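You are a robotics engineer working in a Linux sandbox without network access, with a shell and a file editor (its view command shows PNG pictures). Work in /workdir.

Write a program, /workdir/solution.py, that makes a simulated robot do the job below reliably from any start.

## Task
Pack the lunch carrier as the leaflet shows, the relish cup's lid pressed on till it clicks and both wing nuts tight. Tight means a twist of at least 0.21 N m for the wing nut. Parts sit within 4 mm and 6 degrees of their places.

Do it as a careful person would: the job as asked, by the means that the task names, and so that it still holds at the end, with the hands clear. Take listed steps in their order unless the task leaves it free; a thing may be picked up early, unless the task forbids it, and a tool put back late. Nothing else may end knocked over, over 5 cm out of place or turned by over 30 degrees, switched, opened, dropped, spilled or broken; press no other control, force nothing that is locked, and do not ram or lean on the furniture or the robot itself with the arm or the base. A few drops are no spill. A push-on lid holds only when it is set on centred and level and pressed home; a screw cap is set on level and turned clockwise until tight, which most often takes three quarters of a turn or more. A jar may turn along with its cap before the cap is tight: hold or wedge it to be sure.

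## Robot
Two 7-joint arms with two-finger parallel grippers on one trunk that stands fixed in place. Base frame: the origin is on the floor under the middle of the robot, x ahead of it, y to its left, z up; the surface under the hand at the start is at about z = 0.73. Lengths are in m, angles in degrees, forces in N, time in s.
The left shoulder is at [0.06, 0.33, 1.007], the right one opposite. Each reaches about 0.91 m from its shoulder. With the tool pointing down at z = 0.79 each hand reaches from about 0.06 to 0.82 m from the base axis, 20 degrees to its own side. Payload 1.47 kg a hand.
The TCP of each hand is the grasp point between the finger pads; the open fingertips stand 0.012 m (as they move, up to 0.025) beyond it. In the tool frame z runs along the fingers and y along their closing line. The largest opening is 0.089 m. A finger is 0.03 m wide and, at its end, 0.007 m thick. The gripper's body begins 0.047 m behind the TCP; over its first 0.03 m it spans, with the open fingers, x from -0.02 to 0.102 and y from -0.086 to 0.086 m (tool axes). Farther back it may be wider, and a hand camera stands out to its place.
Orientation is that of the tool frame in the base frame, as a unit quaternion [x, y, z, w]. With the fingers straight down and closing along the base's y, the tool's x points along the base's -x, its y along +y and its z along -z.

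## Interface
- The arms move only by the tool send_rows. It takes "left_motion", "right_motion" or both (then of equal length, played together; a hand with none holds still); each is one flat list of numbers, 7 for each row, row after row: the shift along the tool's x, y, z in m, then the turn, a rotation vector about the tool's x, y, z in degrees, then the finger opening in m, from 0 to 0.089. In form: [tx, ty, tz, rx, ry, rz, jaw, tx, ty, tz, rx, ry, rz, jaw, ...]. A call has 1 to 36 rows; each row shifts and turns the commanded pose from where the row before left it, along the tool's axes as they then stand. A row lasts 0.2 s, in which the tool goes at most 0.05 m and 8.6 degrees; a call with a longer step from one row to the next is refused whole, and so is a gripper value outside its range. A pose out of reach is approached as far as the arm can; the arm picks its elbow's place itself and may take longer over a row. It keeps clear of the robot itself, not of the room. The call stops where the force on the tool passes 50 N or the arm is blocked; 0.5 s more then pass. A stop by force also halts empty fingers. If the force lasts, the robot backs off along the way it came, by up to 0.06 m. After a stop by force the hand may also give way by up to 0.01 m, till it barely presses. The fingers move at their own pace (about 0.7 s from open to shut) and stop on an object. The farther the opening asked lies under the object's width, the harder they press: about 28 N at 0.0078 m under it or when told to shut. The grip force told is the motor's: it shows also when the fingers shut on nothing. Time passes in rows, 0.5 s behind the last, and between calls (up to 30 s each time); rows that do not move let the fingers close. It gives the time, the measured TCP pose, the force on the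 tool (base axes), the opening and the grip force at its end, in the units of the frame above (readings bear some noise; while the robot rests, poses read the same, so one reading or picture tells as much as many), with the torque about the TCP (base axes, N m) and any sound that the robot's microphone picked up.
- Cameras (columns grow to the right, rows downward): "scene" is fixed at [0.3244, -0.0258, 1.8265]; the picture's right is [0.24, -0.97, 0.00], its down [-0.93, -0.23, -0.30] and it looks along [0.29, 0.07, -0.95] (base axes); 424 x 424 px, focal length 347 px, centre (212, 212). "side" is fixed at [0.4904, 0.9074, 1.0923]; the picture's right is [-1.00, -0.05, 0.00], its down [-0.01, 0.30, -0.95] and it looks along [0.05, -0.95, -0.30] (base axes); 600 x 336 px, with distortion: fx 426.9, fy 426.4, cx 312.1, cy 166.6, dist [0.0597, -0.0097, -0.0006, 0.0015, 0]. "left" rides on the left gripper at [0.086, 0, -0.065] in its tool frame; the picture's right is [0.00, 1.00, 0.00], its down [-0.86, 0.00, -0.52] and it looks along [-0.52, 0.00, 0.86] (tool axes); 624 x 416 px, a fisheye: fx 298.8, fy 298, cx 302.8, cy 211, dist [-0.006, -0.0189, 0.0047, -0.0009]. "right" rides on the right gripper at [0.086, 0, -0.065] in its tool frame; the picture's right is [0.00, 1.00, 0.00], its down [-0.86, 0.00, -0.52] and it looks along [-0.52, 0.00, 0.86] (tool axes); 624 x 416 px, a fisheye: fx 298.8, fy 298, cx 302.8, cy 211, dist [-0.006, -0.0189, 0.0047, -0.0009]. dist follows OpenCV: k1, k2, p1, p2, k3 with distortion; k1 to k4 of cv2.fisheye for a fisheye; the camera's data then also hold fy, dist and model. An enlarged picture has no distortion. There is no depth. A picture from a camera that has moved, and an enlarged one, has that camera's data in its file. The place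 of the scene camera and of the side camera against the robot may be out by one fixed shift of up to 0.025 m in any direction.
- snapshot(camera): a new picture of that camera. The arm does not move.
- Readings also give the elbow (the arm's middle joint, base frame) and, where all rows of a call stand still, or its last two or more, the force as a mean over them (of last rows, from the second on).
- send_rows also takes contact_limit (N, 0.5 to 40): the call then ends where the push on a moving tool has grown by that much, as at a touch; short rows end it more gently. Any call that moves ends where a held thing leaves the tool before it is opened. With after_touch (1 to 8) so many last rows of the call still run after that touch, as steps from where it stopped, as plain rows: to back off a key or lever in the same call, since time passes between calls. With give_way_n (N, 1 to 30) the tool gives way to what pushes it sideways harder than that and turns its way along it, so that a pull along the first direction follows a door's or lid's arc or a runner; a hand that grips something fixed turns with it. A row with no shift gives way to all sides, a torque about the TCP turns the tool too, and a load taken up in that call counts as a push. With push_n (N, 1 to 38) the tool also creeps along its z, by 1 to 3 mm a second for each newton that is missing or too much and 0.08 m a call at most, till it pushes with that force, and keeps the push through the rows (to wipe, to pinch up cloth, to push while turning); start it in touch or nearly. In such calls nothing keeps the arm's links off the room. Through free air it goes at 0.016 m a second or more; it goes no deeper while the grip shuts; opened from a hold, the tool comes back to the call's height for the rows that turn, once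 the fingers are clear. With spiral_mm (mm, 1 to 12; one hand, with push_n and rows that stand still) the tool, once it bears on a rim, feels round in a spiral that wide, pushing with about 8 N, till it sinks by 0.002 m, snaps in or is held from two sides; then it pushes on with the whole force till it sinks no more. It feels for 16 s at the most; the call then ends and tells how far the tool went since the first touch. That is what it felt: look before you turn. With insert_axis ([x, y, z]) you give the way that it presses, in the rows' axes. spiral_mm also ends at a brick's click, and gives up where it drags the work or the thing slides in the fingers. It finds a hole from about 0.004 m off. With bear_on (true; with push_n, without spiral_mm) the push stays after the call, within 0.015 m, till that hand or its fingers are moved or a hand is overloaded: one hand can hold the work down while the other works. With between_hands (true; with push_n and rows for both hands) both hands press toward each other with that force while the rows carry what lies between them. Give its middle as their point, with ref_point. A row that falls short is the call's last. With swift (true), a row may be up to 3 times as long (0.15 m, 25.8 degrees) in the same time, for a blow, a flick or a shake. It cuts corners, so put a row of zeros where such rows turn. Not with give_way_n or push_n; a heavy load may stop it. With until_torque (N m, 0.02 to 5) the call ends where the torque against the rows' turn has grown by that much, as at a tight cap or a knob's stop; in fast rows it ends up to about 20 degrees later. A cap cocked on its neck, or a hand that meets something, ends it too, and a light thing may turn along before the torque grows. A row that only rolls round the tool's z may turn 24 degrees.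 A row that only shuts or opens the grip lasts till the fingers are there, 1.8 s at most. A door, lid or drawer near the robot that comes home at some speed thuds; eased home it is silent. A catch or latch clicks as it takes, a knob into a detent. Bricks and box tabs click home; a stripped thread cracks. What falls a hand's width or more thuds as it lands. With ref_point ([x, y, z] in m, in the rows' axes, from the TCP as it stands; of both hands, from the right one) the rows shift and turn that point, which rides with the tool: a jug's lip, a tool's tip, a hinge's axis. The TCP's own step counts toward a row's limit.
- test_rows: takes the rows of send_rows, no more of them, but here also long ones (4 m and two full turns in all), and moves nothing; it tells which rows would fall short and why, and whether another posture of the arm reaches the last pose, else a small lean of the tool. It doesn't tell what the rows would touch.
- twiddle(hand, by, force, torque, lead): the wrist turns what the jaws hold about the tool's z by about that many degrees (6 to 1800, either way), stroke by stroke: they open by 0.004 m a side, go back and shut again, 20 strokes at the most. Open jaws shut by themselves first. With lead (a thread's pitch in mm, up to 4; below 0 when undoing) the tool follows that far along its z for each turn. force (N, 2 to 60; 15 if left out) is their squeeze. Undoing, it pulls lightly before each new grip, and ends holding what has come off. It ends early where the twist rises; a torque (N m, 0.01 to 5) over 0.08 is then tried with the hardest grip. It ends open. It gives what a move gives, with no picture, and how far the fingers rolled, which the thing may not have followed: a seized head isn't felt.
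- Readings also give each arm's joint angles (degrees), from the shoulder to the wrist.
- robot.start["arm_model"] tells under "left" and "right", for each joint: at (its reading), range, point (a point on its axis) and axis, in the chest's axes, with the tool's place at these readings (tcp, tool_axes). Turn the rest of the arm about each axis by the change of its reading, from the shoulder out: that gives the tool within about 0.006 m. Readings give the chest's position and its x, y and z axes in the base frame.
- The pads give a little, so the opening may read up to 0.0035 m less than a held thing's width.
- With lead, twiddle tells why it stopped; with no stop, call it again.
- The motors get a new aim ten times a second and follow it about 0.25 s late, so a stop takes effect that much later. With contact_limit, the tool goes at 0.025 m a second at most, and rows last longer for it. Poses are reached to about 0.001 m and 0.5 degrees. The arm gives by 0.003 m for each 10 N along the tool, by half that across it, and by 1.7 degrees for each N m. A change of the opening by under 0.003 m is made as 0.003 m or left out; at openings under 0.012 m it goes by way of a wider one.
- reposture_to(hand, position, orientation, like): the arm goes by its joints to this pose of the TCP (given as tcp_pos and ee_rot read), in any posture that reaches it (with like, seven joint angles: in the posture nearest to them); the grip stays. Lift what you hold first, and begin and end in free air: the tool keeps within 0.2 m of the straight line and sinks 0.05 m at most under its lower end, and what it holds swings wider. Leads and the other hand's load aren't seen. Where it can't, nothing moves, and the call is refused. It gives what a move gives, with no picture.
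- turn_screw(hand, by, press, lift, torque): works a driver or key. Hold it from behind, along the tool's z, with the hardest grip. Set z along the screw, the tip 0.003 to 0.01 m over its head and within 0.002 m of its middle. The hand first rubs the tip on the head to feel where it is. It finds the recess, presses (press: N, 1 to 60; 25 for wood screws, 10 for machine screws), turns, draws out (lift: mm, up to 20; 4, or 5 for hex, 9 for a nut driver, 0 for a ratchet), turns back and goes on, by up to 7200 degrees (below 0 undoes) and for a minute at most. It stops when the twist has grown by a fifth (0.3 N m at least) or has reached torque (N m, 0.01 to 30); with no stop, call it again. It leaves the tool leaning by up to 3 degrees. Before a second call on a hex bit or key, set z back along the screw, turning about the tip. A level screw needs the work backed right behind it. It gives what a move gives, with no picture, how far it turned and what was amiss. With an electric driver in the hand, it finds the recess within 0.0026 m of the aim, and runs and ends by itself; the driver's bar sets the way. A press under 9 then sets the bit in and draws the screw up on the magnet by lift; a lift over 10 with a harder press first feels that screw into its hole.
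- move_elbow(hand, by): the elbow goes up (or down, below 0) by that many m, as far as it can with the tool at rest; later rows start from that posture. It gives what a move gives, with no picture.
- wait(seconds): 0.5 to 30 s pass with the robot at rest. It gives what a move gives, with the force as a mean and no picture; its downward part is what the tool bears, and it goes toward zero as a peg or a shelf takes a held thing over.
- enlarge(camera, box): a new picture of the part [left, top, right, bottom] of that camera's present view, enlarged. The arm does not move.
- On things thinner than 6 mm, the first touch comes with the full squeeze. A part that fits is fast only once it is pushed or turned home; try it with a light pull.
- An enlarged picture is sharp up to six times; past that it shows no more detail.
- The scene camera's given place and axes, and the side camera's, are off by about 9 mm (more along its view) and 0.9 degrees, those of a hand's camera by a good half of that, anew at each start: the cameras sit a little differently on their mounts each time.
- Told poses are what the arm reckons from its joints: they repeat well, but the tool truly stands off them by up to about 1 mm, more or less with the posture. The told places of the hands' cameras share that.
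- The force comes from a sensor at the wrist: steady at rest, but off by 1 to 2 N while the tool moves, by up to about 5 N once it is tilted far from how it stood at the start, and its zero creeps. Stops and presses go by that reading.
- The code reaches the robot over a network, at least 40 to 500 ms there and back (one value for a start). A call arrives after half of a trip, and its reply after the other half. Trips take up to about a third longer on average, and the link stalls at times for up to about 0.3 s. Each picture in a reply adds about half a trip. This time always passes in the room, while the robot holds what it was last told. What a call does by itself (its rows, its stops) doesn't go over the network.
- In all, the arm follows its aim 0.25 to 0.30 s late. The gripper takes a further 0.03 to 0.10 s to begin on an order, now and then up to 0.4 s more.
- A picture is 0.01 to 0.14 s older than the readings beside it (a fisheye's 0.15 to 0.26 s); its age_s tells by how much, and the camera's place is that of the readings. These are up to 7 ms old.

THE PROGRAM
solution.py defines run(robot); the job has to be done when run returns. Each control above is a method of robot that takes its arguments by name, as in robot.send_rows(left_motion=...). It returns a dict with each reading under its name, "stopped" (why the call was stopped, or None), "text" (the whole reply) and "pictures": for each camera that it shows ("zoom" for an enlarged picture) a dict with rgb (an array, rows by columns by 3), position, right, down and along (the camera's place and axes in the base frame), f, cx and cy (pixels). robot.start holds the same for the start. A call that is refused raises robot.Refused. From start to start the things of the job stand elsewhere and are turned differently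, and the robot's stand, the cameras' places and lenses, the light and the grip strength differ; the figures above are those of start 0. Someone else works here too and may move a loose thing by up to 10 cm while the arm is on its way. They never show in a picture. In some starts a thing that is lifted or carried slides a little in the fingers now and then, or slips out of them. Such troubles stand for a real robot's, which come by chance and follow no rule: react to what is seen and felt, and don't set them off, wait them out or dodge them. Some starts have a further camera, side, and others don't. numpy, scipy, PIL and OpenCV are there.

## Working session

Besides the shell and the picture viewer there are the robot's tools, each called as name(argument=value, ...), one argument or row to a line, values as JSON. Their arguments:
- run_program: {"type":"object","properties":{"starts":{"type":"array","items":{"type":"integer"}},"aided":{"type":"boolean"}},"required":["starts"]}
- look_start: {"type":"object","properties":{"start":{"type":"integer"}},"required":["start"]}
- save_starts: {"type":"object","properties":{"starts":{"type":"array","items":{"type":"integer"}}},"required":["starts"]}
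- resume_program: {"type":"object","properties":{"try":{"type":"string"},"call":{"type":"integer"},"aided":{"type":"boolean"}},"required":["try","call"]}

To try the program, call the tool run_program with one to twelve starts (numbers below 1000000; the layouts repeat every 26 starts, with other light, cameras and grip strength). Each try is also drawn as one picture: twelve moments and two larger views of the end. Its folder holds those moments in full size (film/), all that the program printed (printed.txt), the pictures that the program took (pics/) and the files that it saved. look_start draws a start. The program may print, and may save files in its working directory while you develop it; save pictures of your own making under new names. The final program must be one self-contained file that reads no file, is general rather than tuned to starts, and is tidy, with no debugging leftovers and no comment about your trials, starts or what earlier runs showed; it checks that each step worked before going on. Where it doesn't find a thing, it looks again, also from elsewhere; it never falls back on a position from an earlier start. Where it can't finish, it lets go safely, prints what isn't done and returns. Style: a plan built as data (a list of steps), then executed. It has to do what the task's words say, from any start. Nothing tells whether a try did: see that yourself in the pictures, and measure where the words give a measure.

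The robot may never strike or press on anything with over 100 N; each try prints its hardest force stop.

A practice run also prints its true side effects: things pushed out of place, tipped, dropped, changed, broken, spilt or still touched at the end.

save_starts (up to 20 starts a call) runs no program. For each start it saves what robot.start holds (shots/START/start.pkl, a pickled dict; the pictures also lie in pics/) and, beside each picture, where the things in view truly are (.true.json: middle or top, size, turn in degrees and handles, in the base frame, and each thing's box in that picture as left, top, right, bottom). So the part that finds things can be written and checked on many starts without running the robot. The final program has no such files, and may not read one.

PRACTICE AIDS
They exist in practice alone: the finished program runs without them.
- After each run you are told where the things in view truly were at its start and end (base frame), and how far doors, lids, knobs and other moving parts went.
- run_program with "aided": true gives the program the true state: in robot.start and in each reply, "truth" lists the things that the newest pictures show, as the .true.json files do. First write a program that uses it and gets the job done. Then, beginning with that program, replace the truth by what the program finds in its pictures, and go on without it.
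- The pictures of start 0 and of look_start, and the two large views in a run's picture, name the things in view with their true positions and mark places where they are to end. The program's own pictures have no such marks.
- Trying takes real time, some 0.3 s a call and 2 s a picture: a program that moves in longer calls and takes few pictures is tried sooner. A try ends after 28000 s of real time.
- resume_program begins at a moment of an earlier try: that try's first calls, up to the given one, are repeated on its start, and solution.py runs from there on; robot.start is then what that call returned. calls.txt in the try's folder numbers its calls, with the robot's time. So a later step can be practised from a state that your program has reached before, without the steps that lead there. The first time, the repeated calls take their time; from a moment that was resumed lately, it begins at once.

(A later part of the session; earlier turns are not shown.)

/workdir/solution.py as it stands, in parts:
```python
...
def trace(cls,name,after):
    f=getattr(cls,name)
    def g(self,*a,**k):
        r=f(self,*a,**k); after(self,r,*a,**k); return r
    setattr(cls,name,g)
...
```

run_program(
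  starts=[100,101,102,103,104,105],
)

```text
start 100: the program ran to its end; ended at 1634 s after 1049 calls; force stops 0; side effects: none; picture: runs/029_start100/film.png
truly, at the start (base frame, m): carrier frame middle [0.535, 0.011, 0.83], turned -66.0 degrees; blue lunch pan middle [0.56, -0.34, 0.759], turned 0.0 degrees; yellow lunch pan middle [0.543, 0.416, 0.759], turned -150.0 degrees; green lunch pan middle [0.56, -0.19, 0.759], turned 0.0 degrees; red lunch pan middle [0.56, 0.23, 0.759], turned 0.0 degrees; relish cup middle [0.735, 0.27, 0.75], turned -90.0 degrees; lunch pan lid middle [0.733, 0.385, 0.751], turned -90.0 degrees; carrier handle middle [0.735, -0.21, 0.778], turned -90.0 degrees; relish cup lid middle [0.735, 0.188, 0.744], turned -90.0 degrees; wing nut middle [0.703, -0.34, 0.745], turned -20.0 degrees; wing nut middle [0.781, -0.302, 0.745], turned 177.0 degrees; parts board middle [0.63, 0.305, 0.734], turned -90.0 degrees
truly, at the end (base frame, m): carrier frame middle [0.539, 0.013, 0.83], turned -62.0 degrees; blue lunch pan middle [0.54, 0.013, 0.757], turned 118.0 degrees; yellow lunch pan middle [0.54, 0.012, 0.795], turned 118.0 degrees; green lunch pan middle [0.539, 0.013, 0.833], turned -62.0 degrees; red lunch pan middle [0.539, 0.013, 0.871], turned -62.0 degrees; relish cup middle [0.538, 0.014, 0.871], turned -26.0 degrees; lunch pan lid middle [0.54, 0.011, 0.9], turned 173.0 degrees; carrier handle middle [0.539, 0.013, 0.925], turned -62.0 degrees; relish cup lid middle [0.538, 0.014, 0.88], turned -47.0 degrees; wing nut middle [0.574, -0.052, 0.929], turned 159.0 degrees; wing nut middle [0.504, 0.078, 0.929], turned 15.0 degrees; parts board middle [0.63, 0.305, 0.734], turned -90.0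 degrees; parts board middle [0.631, -0.266, 0.734], turned -90.0 degrees
truly, parts that move: second towel arm turns from 0 (shut) to 122 (open) degrees: 77 at the start, 77 to 77 on the way, 77 at the end; lowest towel arm turns from 0 (shut) to 122 (open) degrees: 42 at the start, 42 to 42 on the way, 42 at the end
[404 590s] Could not set the first wing nut on a rod: the first wing nut is not in the fingers as it was.
[448 668s] Could not set the first wing nut on a rod: the right hand finds no place to look from.
[1049 1634s] The carrier is packed and both wing nuts are tight.

start 101: the program ran to its end; ended at 2092 s after 1286 calls; force stops 0; side effects: none; picture: runs/029_start101/film.png
truly, at the start (base frame, m): carrier frame middle [0.553, 0.109, 0.83], turned 12.0 degrees; blue lunch pan middle [0.56, -0.29, 0.759], turned 0.0 degrees; yellow lunch pan middle [0.55, 0.505, 0.759], turned -138.0 degrees; green lunch pan middle [0.522, -0.113, 0.759], turned 23.0 degrees; red lunch pan middle [0.506, 0.31, 0.759], turned -174.0 degrees; relish cup middle [0.735, 0.32, 0.75], turned -90.0 degrees; lunch pan lid middle [0.733, 0.435, 0.751], turned -90.0 degrees; carrier handle middle [0.735, -0.16, 0.778], turned -90.0 degrees; relish cup lid middle [0.735, 0.238, 0.744], turned -90.0 degrees; wing nut middle [0.773, -0.23, 0.745], turned 62.0 degrees; wing nut middle [0.656, -0.205, 0.745], turned 37.0 degrees; parts board middle [0.63, 0.355, 0.734], turned -90.0 degrees; parts board middle [0.63, -0.215, 0.734], turned -90.0 degrees
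truly, at the end (base frame, m): carrier frame middle [0.556, 0.113, 0.83], turned 9.0 degrees; blue lunch pan middle [0.556, 0.113, 0.757], turned 10.0 degrees; yellow lunch pan middle [0.555, 0.113, 0.795], turned -170.0 degrees; green lunch pan middle [0.557, 0.112, 0.833], turned 9.0 degrees; red lunch pan middle [0.556, 0.112, 0.871], turned -171.0 degrees; relish cup middle [0.557, 0.111, 0.871], turned -54.0 degrees; lunch pan lid middle [0.556, 0.11, 0.9], turned 166.0 degrees; carrier handle middle [0.556, 0.113, 0.925], turned -171.0 degrees; relish cup lid middle [0.557, 0.111, 0.88], turned -55.0 degrees; wing nut middle [0.629, 0.125, 0.929], turned -128.0 degrees; wing nut middle [0.483, 0.101, 0.929], turned 65.0 degrees; parts board middle [0.63, 0.355, 0.734], turned -90.0 degrees; parts board middle [0.631, -0.214, 0.734], turned -90.0 degrees
truly, parts that move: second towel arm turns from 0 (shut) to 122 (open) degrees: 77 at the start, 77 to 77 on the way, 77 at the end; lowest towel arm turns from 0 (shut) to 122 (open) degrees: 42 at the start, 42 to 42 on the way, 42 at the end
[644 979s] Could not set the second wing nut on the other rod: a rod is not where it was.
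[706 1114s] Could not set the second wing nut on the other rod: a rod is not where it was.
[766 1246s] Could not set the second wing nut on the other rod: a rod is not where it was.
[826 1376s] Could not set the second wing nut on the other rod: a rod is not where it was.
[1204 1967s] Could not tighten the second wing nut: the second wing nut is no longer where it was.
[1286 2092s] The carrier is packed and both wing nuts are tight.

start 102: the program ran to its end; ended at 1221 s after 753 calls; force stops 0; side effects: none; picture: runs/029_start102/film.png
truly, at the start (base frame, m): carrier frame middle [0.579, 0.035, 0.83], turned -2.0 degrees; blue lunch pan middle [0.509, -0.36, 0.759], turned -10.0 degrees; yellow lunch pan middle [0.514, 0.439, 0.759], turned -62.0 degrees; green lunch pan middle [0.528, -0.208, 0.759], turned 4.0 degrees; red lunch pan middle [0.529, 0.247, 0.759], turned -175.0 degrees; relish cup middle [0.733, 0.267, 0.75], turned -90.0 degrees; lunch pan lid middle [0.731, 0.382, 0.751], turned -90.0 degrees; carrier handle middle [0.735, -0.21, 0.778], turned -90.0 degrees; relish cup lid middle [0.733, 0.185, 0.744], turned -90.0 degrees; wing nut middle [0.776, -0.318, 0.745], turned 142.0 degrees; wing nut middle [0.76, -0.365, 0.747], turned -90.0 degrees; parts board middle [0.628, 0.302, 0.734], turned -90.0 degrees
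truly, at the end (base frame, m): carrier frame middle [0.579, 0.035, 0.83], turned -2.0 degrees; blue lunch pan middle [0.58, 0.035, 0.757], turned -2.0 degrees; yellow lunch pan middle [0.579, 0.036, 0.795], turned -3.0 degrees; green lunch pan middle [0.579, 0.036, 0.833], turned 178.0 degrees; red lunch pan middle [0.58, 0.036, 0.871], turned 178.0 degrees; relish cup middle [0.578, 0.034, 0.871], turned -71.0 degrees; lunch pan lid middle [0.581, 0.035, 0.9], turned 170.0 degrees; carrier handle middle [0.793, -0.208, 0.748], turned -88.0 degrees; relish cup lid middle [0.578, 0.034, 0.88], turned -52.0 degrees; wing nut middle [0.774, -0.316, 0.745], turned 142.0 degrees; wing nut middle [0.76, -0.365, 0.747], turned -90.0 degrees; parts board middle [0.628, 0.302, 0.734], turned -90.0 degrees; parts board middle [0.63, -0.265, 0.734], turned -90.0 degrees
truly, parts that move: second towel arm turns from 0 (shut) to 122 (open) degrees: 77 at the start, 77 to 77 on the way, 77 at the end
[142 222s] Could not thread the green pan on the rods: the green pan is not in the fingers as it was.
[432 661s] Could not thread the handle on the rods: the right arm was stopped: stopped in row 7 (right hand): the held thing left the tool; the commanded pose is now the measured one.
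[513 798s] Could not thread the handle on the rods: the handle is nowhere to be seen.
[592 935s] Could not thread the handle on the rods: the handle is nowhere to be seen.
[671 1075s] Could not thread the handle on the rods: the handle is nowhere to be seen.
[751 1214s] Could not thread the handle on the rods: the handle is nowhere to be seen.
[753 1220s] Not done: thread the handle on the rods; set the first wing nut on a rod; spin the first wing nut down; set the second wing nut on the other rod; spin the second wing nut down; tighten the first wing nut; tighten the second wing nut.

start 103: the program ran to its end; ended at 1762 s after 1002 calls; force stops 0; side effects: none; picture: runs/029_start103/film.png
truly, at the start (base frame, m): carrier frame middle [0.543, 0.086, 0.83], turned 104.0 degrees; blue lunch pan middle [0.59, -0.311, 0.759], turned 29.0 degrees; yellow lunch pan middle [0.56, 0.43, 0.759], turned 0.0 degrees; green lunch pan middle [0.56, -0.14, 0.759], turned 0.0 degrees; red lunch pan middle [0.56, 0.28, 0.759], turned 0.0 degrees; relish cup middle [0.735, 0.32, 0.75], turned -90.0 degrees; lunch pan lid middle [0.733, 0.435, 0.751], turned -90.0 degrees; carrier handle middle [0.735, -0.16, 0.778], turned -90.0 degrees; relish cup lid middle [0.735, 0.238, 0.744], turned -90.0 degrees; wing nut middle [0.785, -0.259, 0.745], turned -109.0 degrees; wing nut middle [0.76, -0.315, 0.747], turned -90.0 degrees; parts board middle [0.63, -0.215, 0.734], turned -90.0 degrees; parts board middle [0.63, 0.355, 0.734], turned -90.0 degrees
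truly, at the end (base frame, m): carrier frame middle [0.542, 0.088, 0.83], turned 102.0 degrees; blue lunch pan middle [0.543, 0.087, 0.757], turned -78.0 degrees; yellow lunch pan middle [0.544, 0.087, 0.795], turned -78.0 degrees; green lunch pan middle [0.542, 0.087, 0.833], turned -78.0 degrees; red lunch pan middle [0.543, 0.087, 0.871], turned -78.0 degrees; relish cup middle [0.544, 0.087, 0.871], turned -54.0 degrees; lunch pan lid middle [0.544, 0.087, 0.9], turned 147.0 degrees; carrier handle middle [0.543, 0.088, 0.925], turned -78.0 degrees; relish cup lid middle [0.544, 0.087, 0.88], turned -54.0 degrees; wing nut middle [0.557, 0.015, 0.929], turned 160.0 degrees; wing nut middle [0.527, 0.16, 0.929], turned -27.0 degrees; parts board middle [0.63, 0.355, 0.734], turned -90.0 degrees
truly, parts that move: brown carton back bottom flap turns from 90 (shut) to 0 (open) degrees: 0 at the start, 0 to 0 on the way, 0 at the end; brown carton left bottom flap turns from 90 (shut) to 0 (open) degrees: 0 at the start, 0 to 0 on the way, 0 at the end; brown carton front bottom flap turns from 90 (shut) to 0 (open) degrees: 0 at the start, 0 to 0 on the way, 0 at the end; second towel arm turns from 0 (shut) to 122 (open) degrees: 77 at the start, 77 to 77 on the way, 77 at the end
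[423 716s] Could not set the first wing nut on a rod: the first wing nut is not in the fingers as it was.
[875 1528s] Could not tighten the first wing nut: the first wing nut is no longer where it was.
[900 1573s] Could not tighten the first wing nut: the first wing nut is no longer where it was.
[1002 1761s] The carrier is packed and both wing nuts are tight.

start 104: the program ran to its end; ended at 1878 s after 1022 calls; force stops 0; side effects: none; picture: runs/029_start104/film.png
truly, at the start (base frame, m): carrier frame middle [0.586, -0.031, 0.83], turned -96.0 degrees; blue lunch pan middle [0.529, -0.406, 0.759], turned 154.0 degrees; yellow lunch pan middle [0.504, 0.374, 0.759], turned -144.0 degrees; green lunch pan middle [0.56, -0.24, 0.759], turned 0.0 degrees; red lunch pan middle [0.56, 0.18, 0.759], turned 0.0 degrees; relish cup middle [0.748, 0.238, 0.75], turned 87.0 degrees; lunch pan lid middle [0.733, 0.335, 0.751], turned -90.0 degrees; carrier handle middle [0.735, -0.26, 0.778], turned -90.0 degrees; relish cup lid middle [0.735, 0.138, 0.744], turned -90.0 degrees; wing nut middle [0.722, -0.376, 0.745], turned 38.0 degrees; wing nut middle [0.694, -0.328, 0.745], turned -32.0 degrees; parts board middle [0.63, -0.315, 0.734], turned -90.0 degrees; parts board middle [0.63, 0.255, 0.734], turned -90.0 degrees
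truly, at the end (base frame, m): carrier frame middle [0.589, -0.034, 0.83], turned -98.0 degrees; blue lunch pan middle [0.588, -0.034, 0.757], turned -98.0 degrees; yellow lunch pan middle [0.589, -0.033, 0.795], turned 82.0 degrees; green lunch pan middle [0.588, -0.033, 0.833], turned 81.0 degrees; red lunch pan middle [0.589, -0.033, 0.871], turned -98.0 degrees; relish cup middle [0.586, -0.036, 0.871], turned 126.0 degrees; lunch pan lid middle [0.588, -0.034, 0.9], turned 168.0 degrees; carrier handle middle [0.589, -0.034, 0.925], turned -99.0 degrees; relish cup lid middle [0.586, -0.036, 0.88], turned -72.0 degrees; wing nut middle [0.578, -0.107, 0.929], turned 111.0 degrees; wing nut middle [0.599, 0.04, 0.929], turned 33.0 degrees; parts board middle [0.631, -0.315, 0.734], turned -90.0 degrees; parts board middle [0.63, 0.255, 0.734], turned -90.0 degrees
truly, parts that move: second towel arm turns from 0 (shut) to 122 (open) degrees: 77 at the start, 77 to 77 on the way, 77 at the end
[403 709s] Could not set the first wing nut on a rod: the first wing nut is not in the fingers as it was.
[455 820s] Could not set the first wing nut on a rod: a rod is not where it was.
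[1022 1878s] The carrier is packed and both wing nuts are tight.

start 105: the program ran to its end; ended at 1626 s after 901 calls; force stops 0; side effects: lc nut1 on the floor; picture: runs/029_start105/film.png
truly, at the start (base frame, m): carrier frame middle [0.572, 0.125, 0.83], turned -107.0 degrees; blue lunch pan middle [0.518, -0.248, 0.759], turned 20.0 degrees; yellow lunch pan middle [0.529, 0.549, 0.759], turned 152.0 degrees; green lunch pan middle [0.568, -0.062, 0.759], turned -174.0 degrees; red lunch pan middle [0.507, 0.346, 0.759], turned -35.0 degrees; relish cup middle [0.741, 0.366, 0.75], turned -91.0 degrees; lunch pan lid middle [0.741, 0.481, 0.751], turned -91.0 degrees; carrier handle middle [0.735, -0.11, 0.778], turned -90.0 degrees; relish cup lid middle [0.739, 0.284, 0.744], turned -91.0 degrees; wing nut middle [0.754, -0.254, 0.745], turned -122.0 degrees; wing nut middle [0.784, -0.19, 0.745], turned 141.0 degrees; parts board middle [0.636, 0.403, 0.734], turned -91.0 degrees; parts board middle [0.63, -0.165, 0.734], turned -90.0 degrees
truly, at the end (base frame, m): 
truly, parts that move: second towel arm turns from 0 (shut) to 122 (open) degrees: 77 at the start, 77 to 77 on the way, 77 at the end
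[166 274s] Could not thread the yellow pan on the rods: the yellow pan does not go down to its seat.
[222 387s] Could not thread the yellow pan on the rods: the yellow pan does not go over the rods.
[392 672s] Could not set the relish cup in the red pan: the left arm was stopped: stopped in row 4 (left hand): the held thing left the tool; the commanded pose is now the measured one.
[422 736s] Could not set the relish cup in the red pan: the left arm was stopped: stopped in row 4 (left hand): the held thing left the tool; the commanded pose is now the measured one.
[458 802s] Could not set the relish cup in the red pan: the relish cup is not in the fingers as it was.
[459 804s] Could not look over the table and find the frame: the left arm was stopped: stopped in row 1 (left hand): the held thing left the tool; the commanded pose is now the measured one.
[684 1177s] Could not set the first wing nut on a rod: a rod is not where it was.
[743 1297s] Could not set the first wing nut on a rod: a rod is not where it was.
[805 1422s] Could not set the first wing nut on a rod: a rod is not where it was.
[808 1439s] Could not look over the table and find the frame: the right arm was stopped: stopped in row 7 (right hand): the held thing left the tool; the commanded pose is now the measured one.
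[842 1499s] Could not set the first wing nut on a rod: the first wing nut is no longer where it was.
[895 1605s] Could not set the first wing nut on a rod: a rod is not where it was.
[897 1617s] Could not take the hands away: the right arm was stopped: stopped in row 14 (right hand): the held thing left the tool; the commanded pose is now the measured one.
[901 1626s] Not done: set the first wing nut on a rod; spin the first wing nut down; set the second wing nut on the other rod; spin the second wing nut down; tighten the first wing nut; tighten the second wing nut.
```

```bash
cd /workdir; for r in runs/029_*; do echo $r $(tail -n1 $r/trace.txt) $(stat -c %y $r/solution.py | cut -c12-19) $(stat -c %y $r/printed.txt| cut -c12-19); done
cat > dev/t.sh <<'E'
#!/bin/bash
# t.sh RUN lo hi [width]
awk -F'[[ ]' -v a=$2 -v b=$3 '$2>=a && $2<=b' /workdir/runs/$1/trace.txt | grep -v checkpoint | cut -c1-${4:-170}
E
chmod +x dev/t.sh; dev/t.sh 029_start105 75 230
```

```text
runs/029_start100 [1049 1634s] real time 2482 cpu 87 09:23:16 10:04:39
runs/029_start101 [1286 2092s] real time 3197 cpu 114 09:22:55 10:16:12
runs/029_start102 [753 1220s] real time 1601 cpu 161 09:22:54 09:49:35
runs/029_start103 [1002 1761s] real time 2551 cpu 79 09:23:17 10:05:50
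runs/029_start104 [1022 1878s] real time 2722 cpu 87 09:22:55 10:08:18
runs/029_start105 [901 1626s] real time 2160 cpu 122 09:22:55 09:58:55
[76 144s] sight yellow pan [529.2 548.8 739. ] y152.3 t0.1 q0.93
[78 148s] feel True tool [552.1 596.7 791.8] y-27.4 t179.6 F [ 0.  -0.5  0.3]
[83 153s] hold vs plan [-1.  -1.  -0.5 -0.4  0.3 -1.3] q0.91 jaw 5.6 20.3
[87 161s] rod [593.3 194.7 930.2] was [593.2 194.8 930.4] q0.57
[91 166s] rod [549.6  53.  931. ] was [550.2  53.2 930.4] q0.79
[91 166s] frame [571.5 123.9 730.4] y72.9 t0.0 miss 0.05
[95 170s] hold vs plan [-1.3 -2.6 -2.7 -1.8 -0.8 -3.8] q0.80 jaw 5.2 20.1
[96 173s] feel True load [571.6 124.2 913.2] y73.2 t0.1 F [ 0.2 -0.2 -2.2]
[106 186s] lined [0.3 0.1 0.1] asked [-0.   0.3  0.5]
[107 190s] feel True load [570.9 123.8 890.3] y72.8 t0.2 F [ 0.3 -0.4 -2.2]
[109 191s] rod [550.3  53.2 930.4] was [549.7  53.2 930.4] q0.79
[110 198s] feel False load [571.2 123.8 777. ] y72.7 t0.1 F [ 0.3 -0.3 -1.7]
[112 201s] lined [-0.   0.3  0.2] asked [0. 0. 0.]
[113 203s] feel False load [571.5 124.2 776.9] y73.2 t0.1 F [ 0.4 -0.6 -2. ]
[116 207s] lined [-0.   0.1 -0.3] asked [0. 0. 0.]
[117 208s] feel False load [571.8 124.8 776.6] y72.6 t0.3 F [ 0.3 -0.5 -1.9]
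[127 222s] lined [-0.1 -0.2 -0.1] asked [0.3 0.5 0.1]
[128 223s] feel False load [573.2 123.4 776.8] y72.7 t0.1 F [-0.1  0.  -1.7]
[135 233s] lined [-0.2  0.2 -0.1] asked [0.8 0.2 0.1]
[136 234s] feel False load [571.2 124.  776.7] y73.2 t0.2 F [ 0.1 -0.4 -1.7]
[149 251s] lined [ 0.1  0.4 -0. ] asked [0.5 0.6 0.6]
[150 253s] feel False load [572.2 124.7 776.7] y73.1 t0.1 F [ 0.1 -0.5 -1.7]
[162 269s] lined [ 0.2 -0.7  0.4] asked [ 0.9  0.6 -0.2]
[163 270s] feel False load [572.1 122.8 777.1] y72.9 t0.3 F [ 0.3 -0.3 -2. ]
[166 274s] lined [-0.5 -0.  -0.5] asked [0. 0. 0.]
[166 274s] >>> Could not thread the yellow pan on the rods: the yellow pan does not go down to its seat.
[166 274s] #### look over the table and find the frame
[167 283s] feel True load [571.4 124.4 952.3] y72.9 t0.3 F [ 0.2 -0.3 -2.2]
[170 294s] feel False load [529.2 548.8 743.1] y152.5 t0.2 F [ 0.5 -0.3 -0.9]
[176 303s] survey l (0.62, 0.29) yellow pan:0.82 green pan:0.70 red pan:0.74 handle:0.17 pan lid:0.92 relish cup:0.92 relish cup lid:0.86 known 7
[182 318s] survey r (0.62, 0.29) green pan:0.69 handle:0.62 known 9
[186 328s] follow blue pan [572.6 124.6 734.6] y-107.5 t1.1 q0.72 frame [572.7 124.7 730.4] y72.7 t0.0
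[187 328s] follow blue pan [572.2 124.5 736.7] y-107.4 t0.9 q0.78 frame [572.3 124.6 730.4] y72.7 t0.0
[187 328s] #### thread the yellow pan on the rods
[187 328s] == yellow pan left grip [ -0.  -54.   53.1] y-0.0 t180.0 at [527.4 545.7 738. ] y149.9 t0.4
[194 346s] sight yellow pan [527.3 547.9 738.4] y150.1 t0.1 q0.93
[194 346s] == yellow pan left grip [ -0.  -54.   53.1] y-0.0 t180.0 at [527.3 547.9 738.4] y150.1 t0.1
[197 349s] sight yellow pan [527.3 547.9 738.7] y150.0 t0.2 q0.92
[199 352s] feel True tool [554.2 594.3 791.9] y149.8 t179.8 F [ 0.2 -0.3  0.4]
[203 356s] hold vs plan [-0.1 -1.3 -1.1 -0.9  0.2 -0.1] q0.88 jaw 5.6 20.4
[207 365s] rod [548.4  53.7 929.6] was [550.3  53.9 930.4] q0.66
[211 370s] rod [591.9 195.3 930.1] was [594.3 195.2 930.4] q0.83
[211 370s] frame [570.2 124.6 730.4] y72.9 t0.0 miss 0.01
[215 374s] hold vs plan [-1.6 -3.4 -3.3 -1.4  3.6  0.4] q0.52 jaw 5.6 19.9
[216 377s] feel True load [568.7 123.7 913.3] y73.0 t0.0 F [ 0.2 -0.4 -2.1]
[221 383s] lined [0.1 0.1 0.5] asked [0.8 0.3 0. ]
[222 387s] feel False load [570.3 125.1 895.7] y72.4 t0.3 F [ 0.8  0.  -0.1]
[222 387s] >>> Could not thread the yellow pan on the rods: the yellow pan does not go over the rods.
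[222 387s] #### look over the table and find the frame
[225 393s] feel True load [570.  125.5 951.1] y72.6 t0.3 F [ 0.1 -0.4 -2.3]
[228 403s] feel False load [526.9 548.9 744.7] y152.4 t0.1 F [ 0.4 -0.3 -1.8]
```

```bash
cd /workdir && dev/t.sh 029_start105 375 520 | grep -vE "survey|follow|lined"; echo; dev/t.sh 029_start102 125 145; echo;  dev/t.sh 029_start102 405 440
```

```text
[378 641s] sight red pan [570.6 124.2 850.7] y73.1 t0.3 q0.78
[378 641s] #### set the relish cup in the red pan
[378 641s] == relish cup left grip [ 0.   0.  30.7] y80.0 t180.0 at [740.7 364.7 738.1] y-0.0 t0.6
[384 656s] sight relish cup [740.5 365.6 738.2] y-0.0 t0.1 q0.96
[384 656s] == relish cup left grip [ 0.   0.  30.7] y80.0 t180.0 at [740.5 365.6 738.2] y-0.0 t0.1
[388 661s] sight relish cup [740.7 365.7 737.7] y-0.0 t0.1 q0.91
[390 665s] feel True tool [740.  366.1 768.3] y80.1 t179.7 F [ 0.7 -0.5  0.2]
[392 672s] stop: stopped in row 4 (left hand): the held thing left the tool; the commanded pose is now the measured one
[392 672s] >>> Could not set the relish cup in the red pan: the left arm was stopped: stopped in row 4 (left hand): the held thing left the tool; the commanded pose is no
[392 672s] #### look over the table and find the frame
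[409 702s] #### set the relish cup in the red pan
[409 702s] == relish cup left grip [ 0.  -0.  30.7] y-80.0 t180.0 at [743.4 366.  737.4] y-0.0 t0.0
[415 719s] sight relish cup [743.5 366.4 737.7] y-0.0 t0.2 q0.97
[415 719s] == relish cup left grip [ 0.  -0.  30.7] y-80.0 t180.0 at [743.5 366.4 737.7] y-0.0 t0.2
[418 724s] sight relish cup [743.5 366.7 737.4] y-0.0 t0.2 q0.95
[420 728s] feel True tool [744.  366.3 767.9] y-79.9 t179.8 F [ 0.7 -0.6  0.4]
[422 736s] stop: stopped in row 4 (left hand): the held thing left the tool; the commanded pose is now the measured one
[422 736s] >>> Could not set the relish cup in the red pan: the left arm was stopped: stopped in row 4 (left hand): the held thing left the tool; the commanded pose is no
[422 736s] #### look over the table and find the frame
[439 766s] #### set the relish cup in the red pan
[439 766s] == relish cup left grip [-0.   0.  30.7] y100.0 t180.0 at [741.4 365.4 737.6] y-0.0 t1.0
[447 785s] sight relish cup [741.6 366.2 738. ] y-0.0 t0.1 q0.95
[447 785s] == relish cup left grip [-0.   0.  30.7] y100.0 t180.0 at [741.6 366.2 738. ] y-0.0 t0.1
[451 790s] sight relish cup [741.6 366.2 737.9] y-0.0 t0.1 q0.89
[453 794s] feel True tool [741.1 366.4 768.9] y99.9 t179.6 F [ 1.  -0.6  0. ]
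[458 802s] >>> Could not set the relish cup in the red pan: the relish cup is not in the fingers as it was.
[458 802s] #### look over the table and find the frame
[459 804s] stop: stopped in row 1 (left hand): the held thing left the tool; the commanded pose is now the measured one
[459 804s] >>> Could not look over the table and find the frame: the left arm was stopped: stopped in row 1 (left hand): the held thing left the tool; the commanded pose 
[459 804s] #### look over the table and find the frame
[476 835s] #### set the relish cup in the red pan
[476 835s] == relish cup left grip [-0.  -0.  30.7] y-100.0 t180.0 at [746.6 367.9 738.4] y-0.0 t1.2
[483 854s] sight relish cup [746.5 368.1 737.6] y0.0 t0.1 q0.96
[483 854s] == relish cup left grip [-2.4  2.  32.6] y140.0 t172.0 at [746.5 368.1 737.6] y0.0 t0.1
[488 871s] sight relish cup [746.9 368.2 737.8] y0.0 t0.0 q0.92
[490 875s] feel True tool [745.  369.  769.5] y140.0 t172.2 F [ 0.5 -0.4 -0.1]
[495 884s] hold vs plan [-0.9  0.7  0.8 -0.2 -0.1  0. ] q0.81 jaw 45.5 4.6
[501 899s] sight red pan [570.9 124.5 850.7] y73.1 t0.2 q0.78
[504 902s] hold vs plan [-0.9  0.7  0.8 -0.2 -0.2  0. ] q0.89 jaw 45.5 4.5
[505 902s] sight red pan [571.1 124.8 850.6] y73.3 t0.3 q0.81
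[514 917s] feel False load [571.2 124.3 858. ] y160.0 t0.3 F [ 0.9 -0.4  0.1]
[518 920s] sight relish cup [571.  124.4 858.4] y160.0 t0.2 q0.95
[518 920s] #### set the lid on the relish cup
[518 920s] == relish cup lid left grip [ 0.  -0.  24.6] y-80.0 t180.0 at [741.3 282.4 731.6] y0.0 t3.2

[129 208s] hold vs plan [ 0.1  1.1 -1.   0.8 -0.1 -0.1] q0.84 jaw 5.6 20.9
[133 214s] rod [504.1  37.1 929.4] was [504.2  37.1 930.5] q0.78
[137 218s] rod [652.   31.2 929.9] was [652.1  31.2 930.5] q0.73
[137 218s] frame [578.2  34.2 730.5] y177.7 t0.0 miss 0.05
[142 222s] >>> Could not thread the green pan on the rods: the green pan is not in the fingers as it was.
[142 222s] #### look over the table and find the frame
[143 223s] feel True load [578.1  33.  952.6] y-2.3 t0.1 F [-0.1  0.  -1.7]

[405 618s] feel False load [579.5  33.9 885.7] y-100.2 t0.3 F [-0.7 -0.4  1.2]
[411 624s] sight pan lid [579.7  33.7 885.7] y-100.2 t0.2 q0.93
[411 624s] #### thread the handle on the rods
[411 624s] == handle right grip [-0.   2.2 84.3] y180.0 t170.0 at [ 735.2 -210.5  737.6] y89.8 t0.4
[418 637s] sight handle [ 734.8 -211.2  736.2] y89.8 t0.1 q0.87
[418 637s] == handle right grip [ 0.  -0.  84.5] y-0.0 t180.0 at [ 734.8 -211.2  736.2] y89.8 t0.1
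[424 650s] sight handle [ 734.7 -210.2  736.8] y89.8 t0.4 q0.80
[426 654s] feel True tool [ 734.2 -209.5  820.1] y90.1 t179.4 F [-0.8  0.1  0.8]
[431 658s] hold vs plan [-2.  -1.   1.5 -0.8  0.3  0.2] q0.82 jaw 15.2 21.7
[432 661s] SOUND ['heard: thud'] []
[432 661s] stop: stopped in row 7 (right hand): the held thing left the tool; the commanded pose is now the measured one
[432 661s] >>> Could not thread the handle on the rods: the right arm was stopped: stopped in row 7 (right hand): the held thing left the tool; the commanded pose is now 
[432 661s] #### look over the table and find the frame
[440 674s] survey l (0.62, 0.29) handle:0.31 known 8
```

```bash
cd /workdir && wc -l src/* && cat build.sh && ls dev runs | head -100 && nproc && free -g
```

```text
  227 src/10_geometry.py
   37 src/20_gripper.py
  156 src/25_parts.py
  217 src/30_vision.py
  112 src/35_finding.py
  238 src/40_hand.py
   82 src/45_grips.py
  569 src/50_job.py
   60 src/60_plan.py
 1698 total
#!/bin/bash
# usage: build.sh [dev files...]  -> solution.py
cd /workdir; cat src/*.py "$@" > solution.py; python -m py_compile solution.py && wc -l solution.py
dev:
ba.py
base.py
chk1.py
fing.py
fing2.py
fing3.py
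fing4.py
fing5.py
fing6.py
fit2.py
fit3.py
fit4.py
fith.py
fith2.py
fitparts.py
geo.py
hooks.py
lib.py
mont.py
montage.py
plan.py
plan2.py
plan3.py
showlog.py
t.sh
truths.py
vs.py
x1.py
x2.py
x3.py
x4.py
x5.py
x6.py
x7.py
x8.py
x9.py

runs:
003_start9
004_start6
005_start0
006_start13
006_start14
006_start18
006_start22
006_start8
007_start6
008_start0
008_start11
008_start15
008_start7
009_start11
009_start15
009_start21
010_start6
011_start6
012_start6
013_start6
014_start6
015_start6
016_start6
017_start6
018_start6
019_start6
020_start6
021_start6
022_start6
023_start6
024_start6
025_start6
026_start6
027_start6
028_start6
028_start7
029_start100
029_start101
029_start102
029_start103
029_start104
029_start105
2
               total        used        free      shared  buff/cache   available
Mem:               3           0           3           0           0           3
Swap:              0           0           0
```

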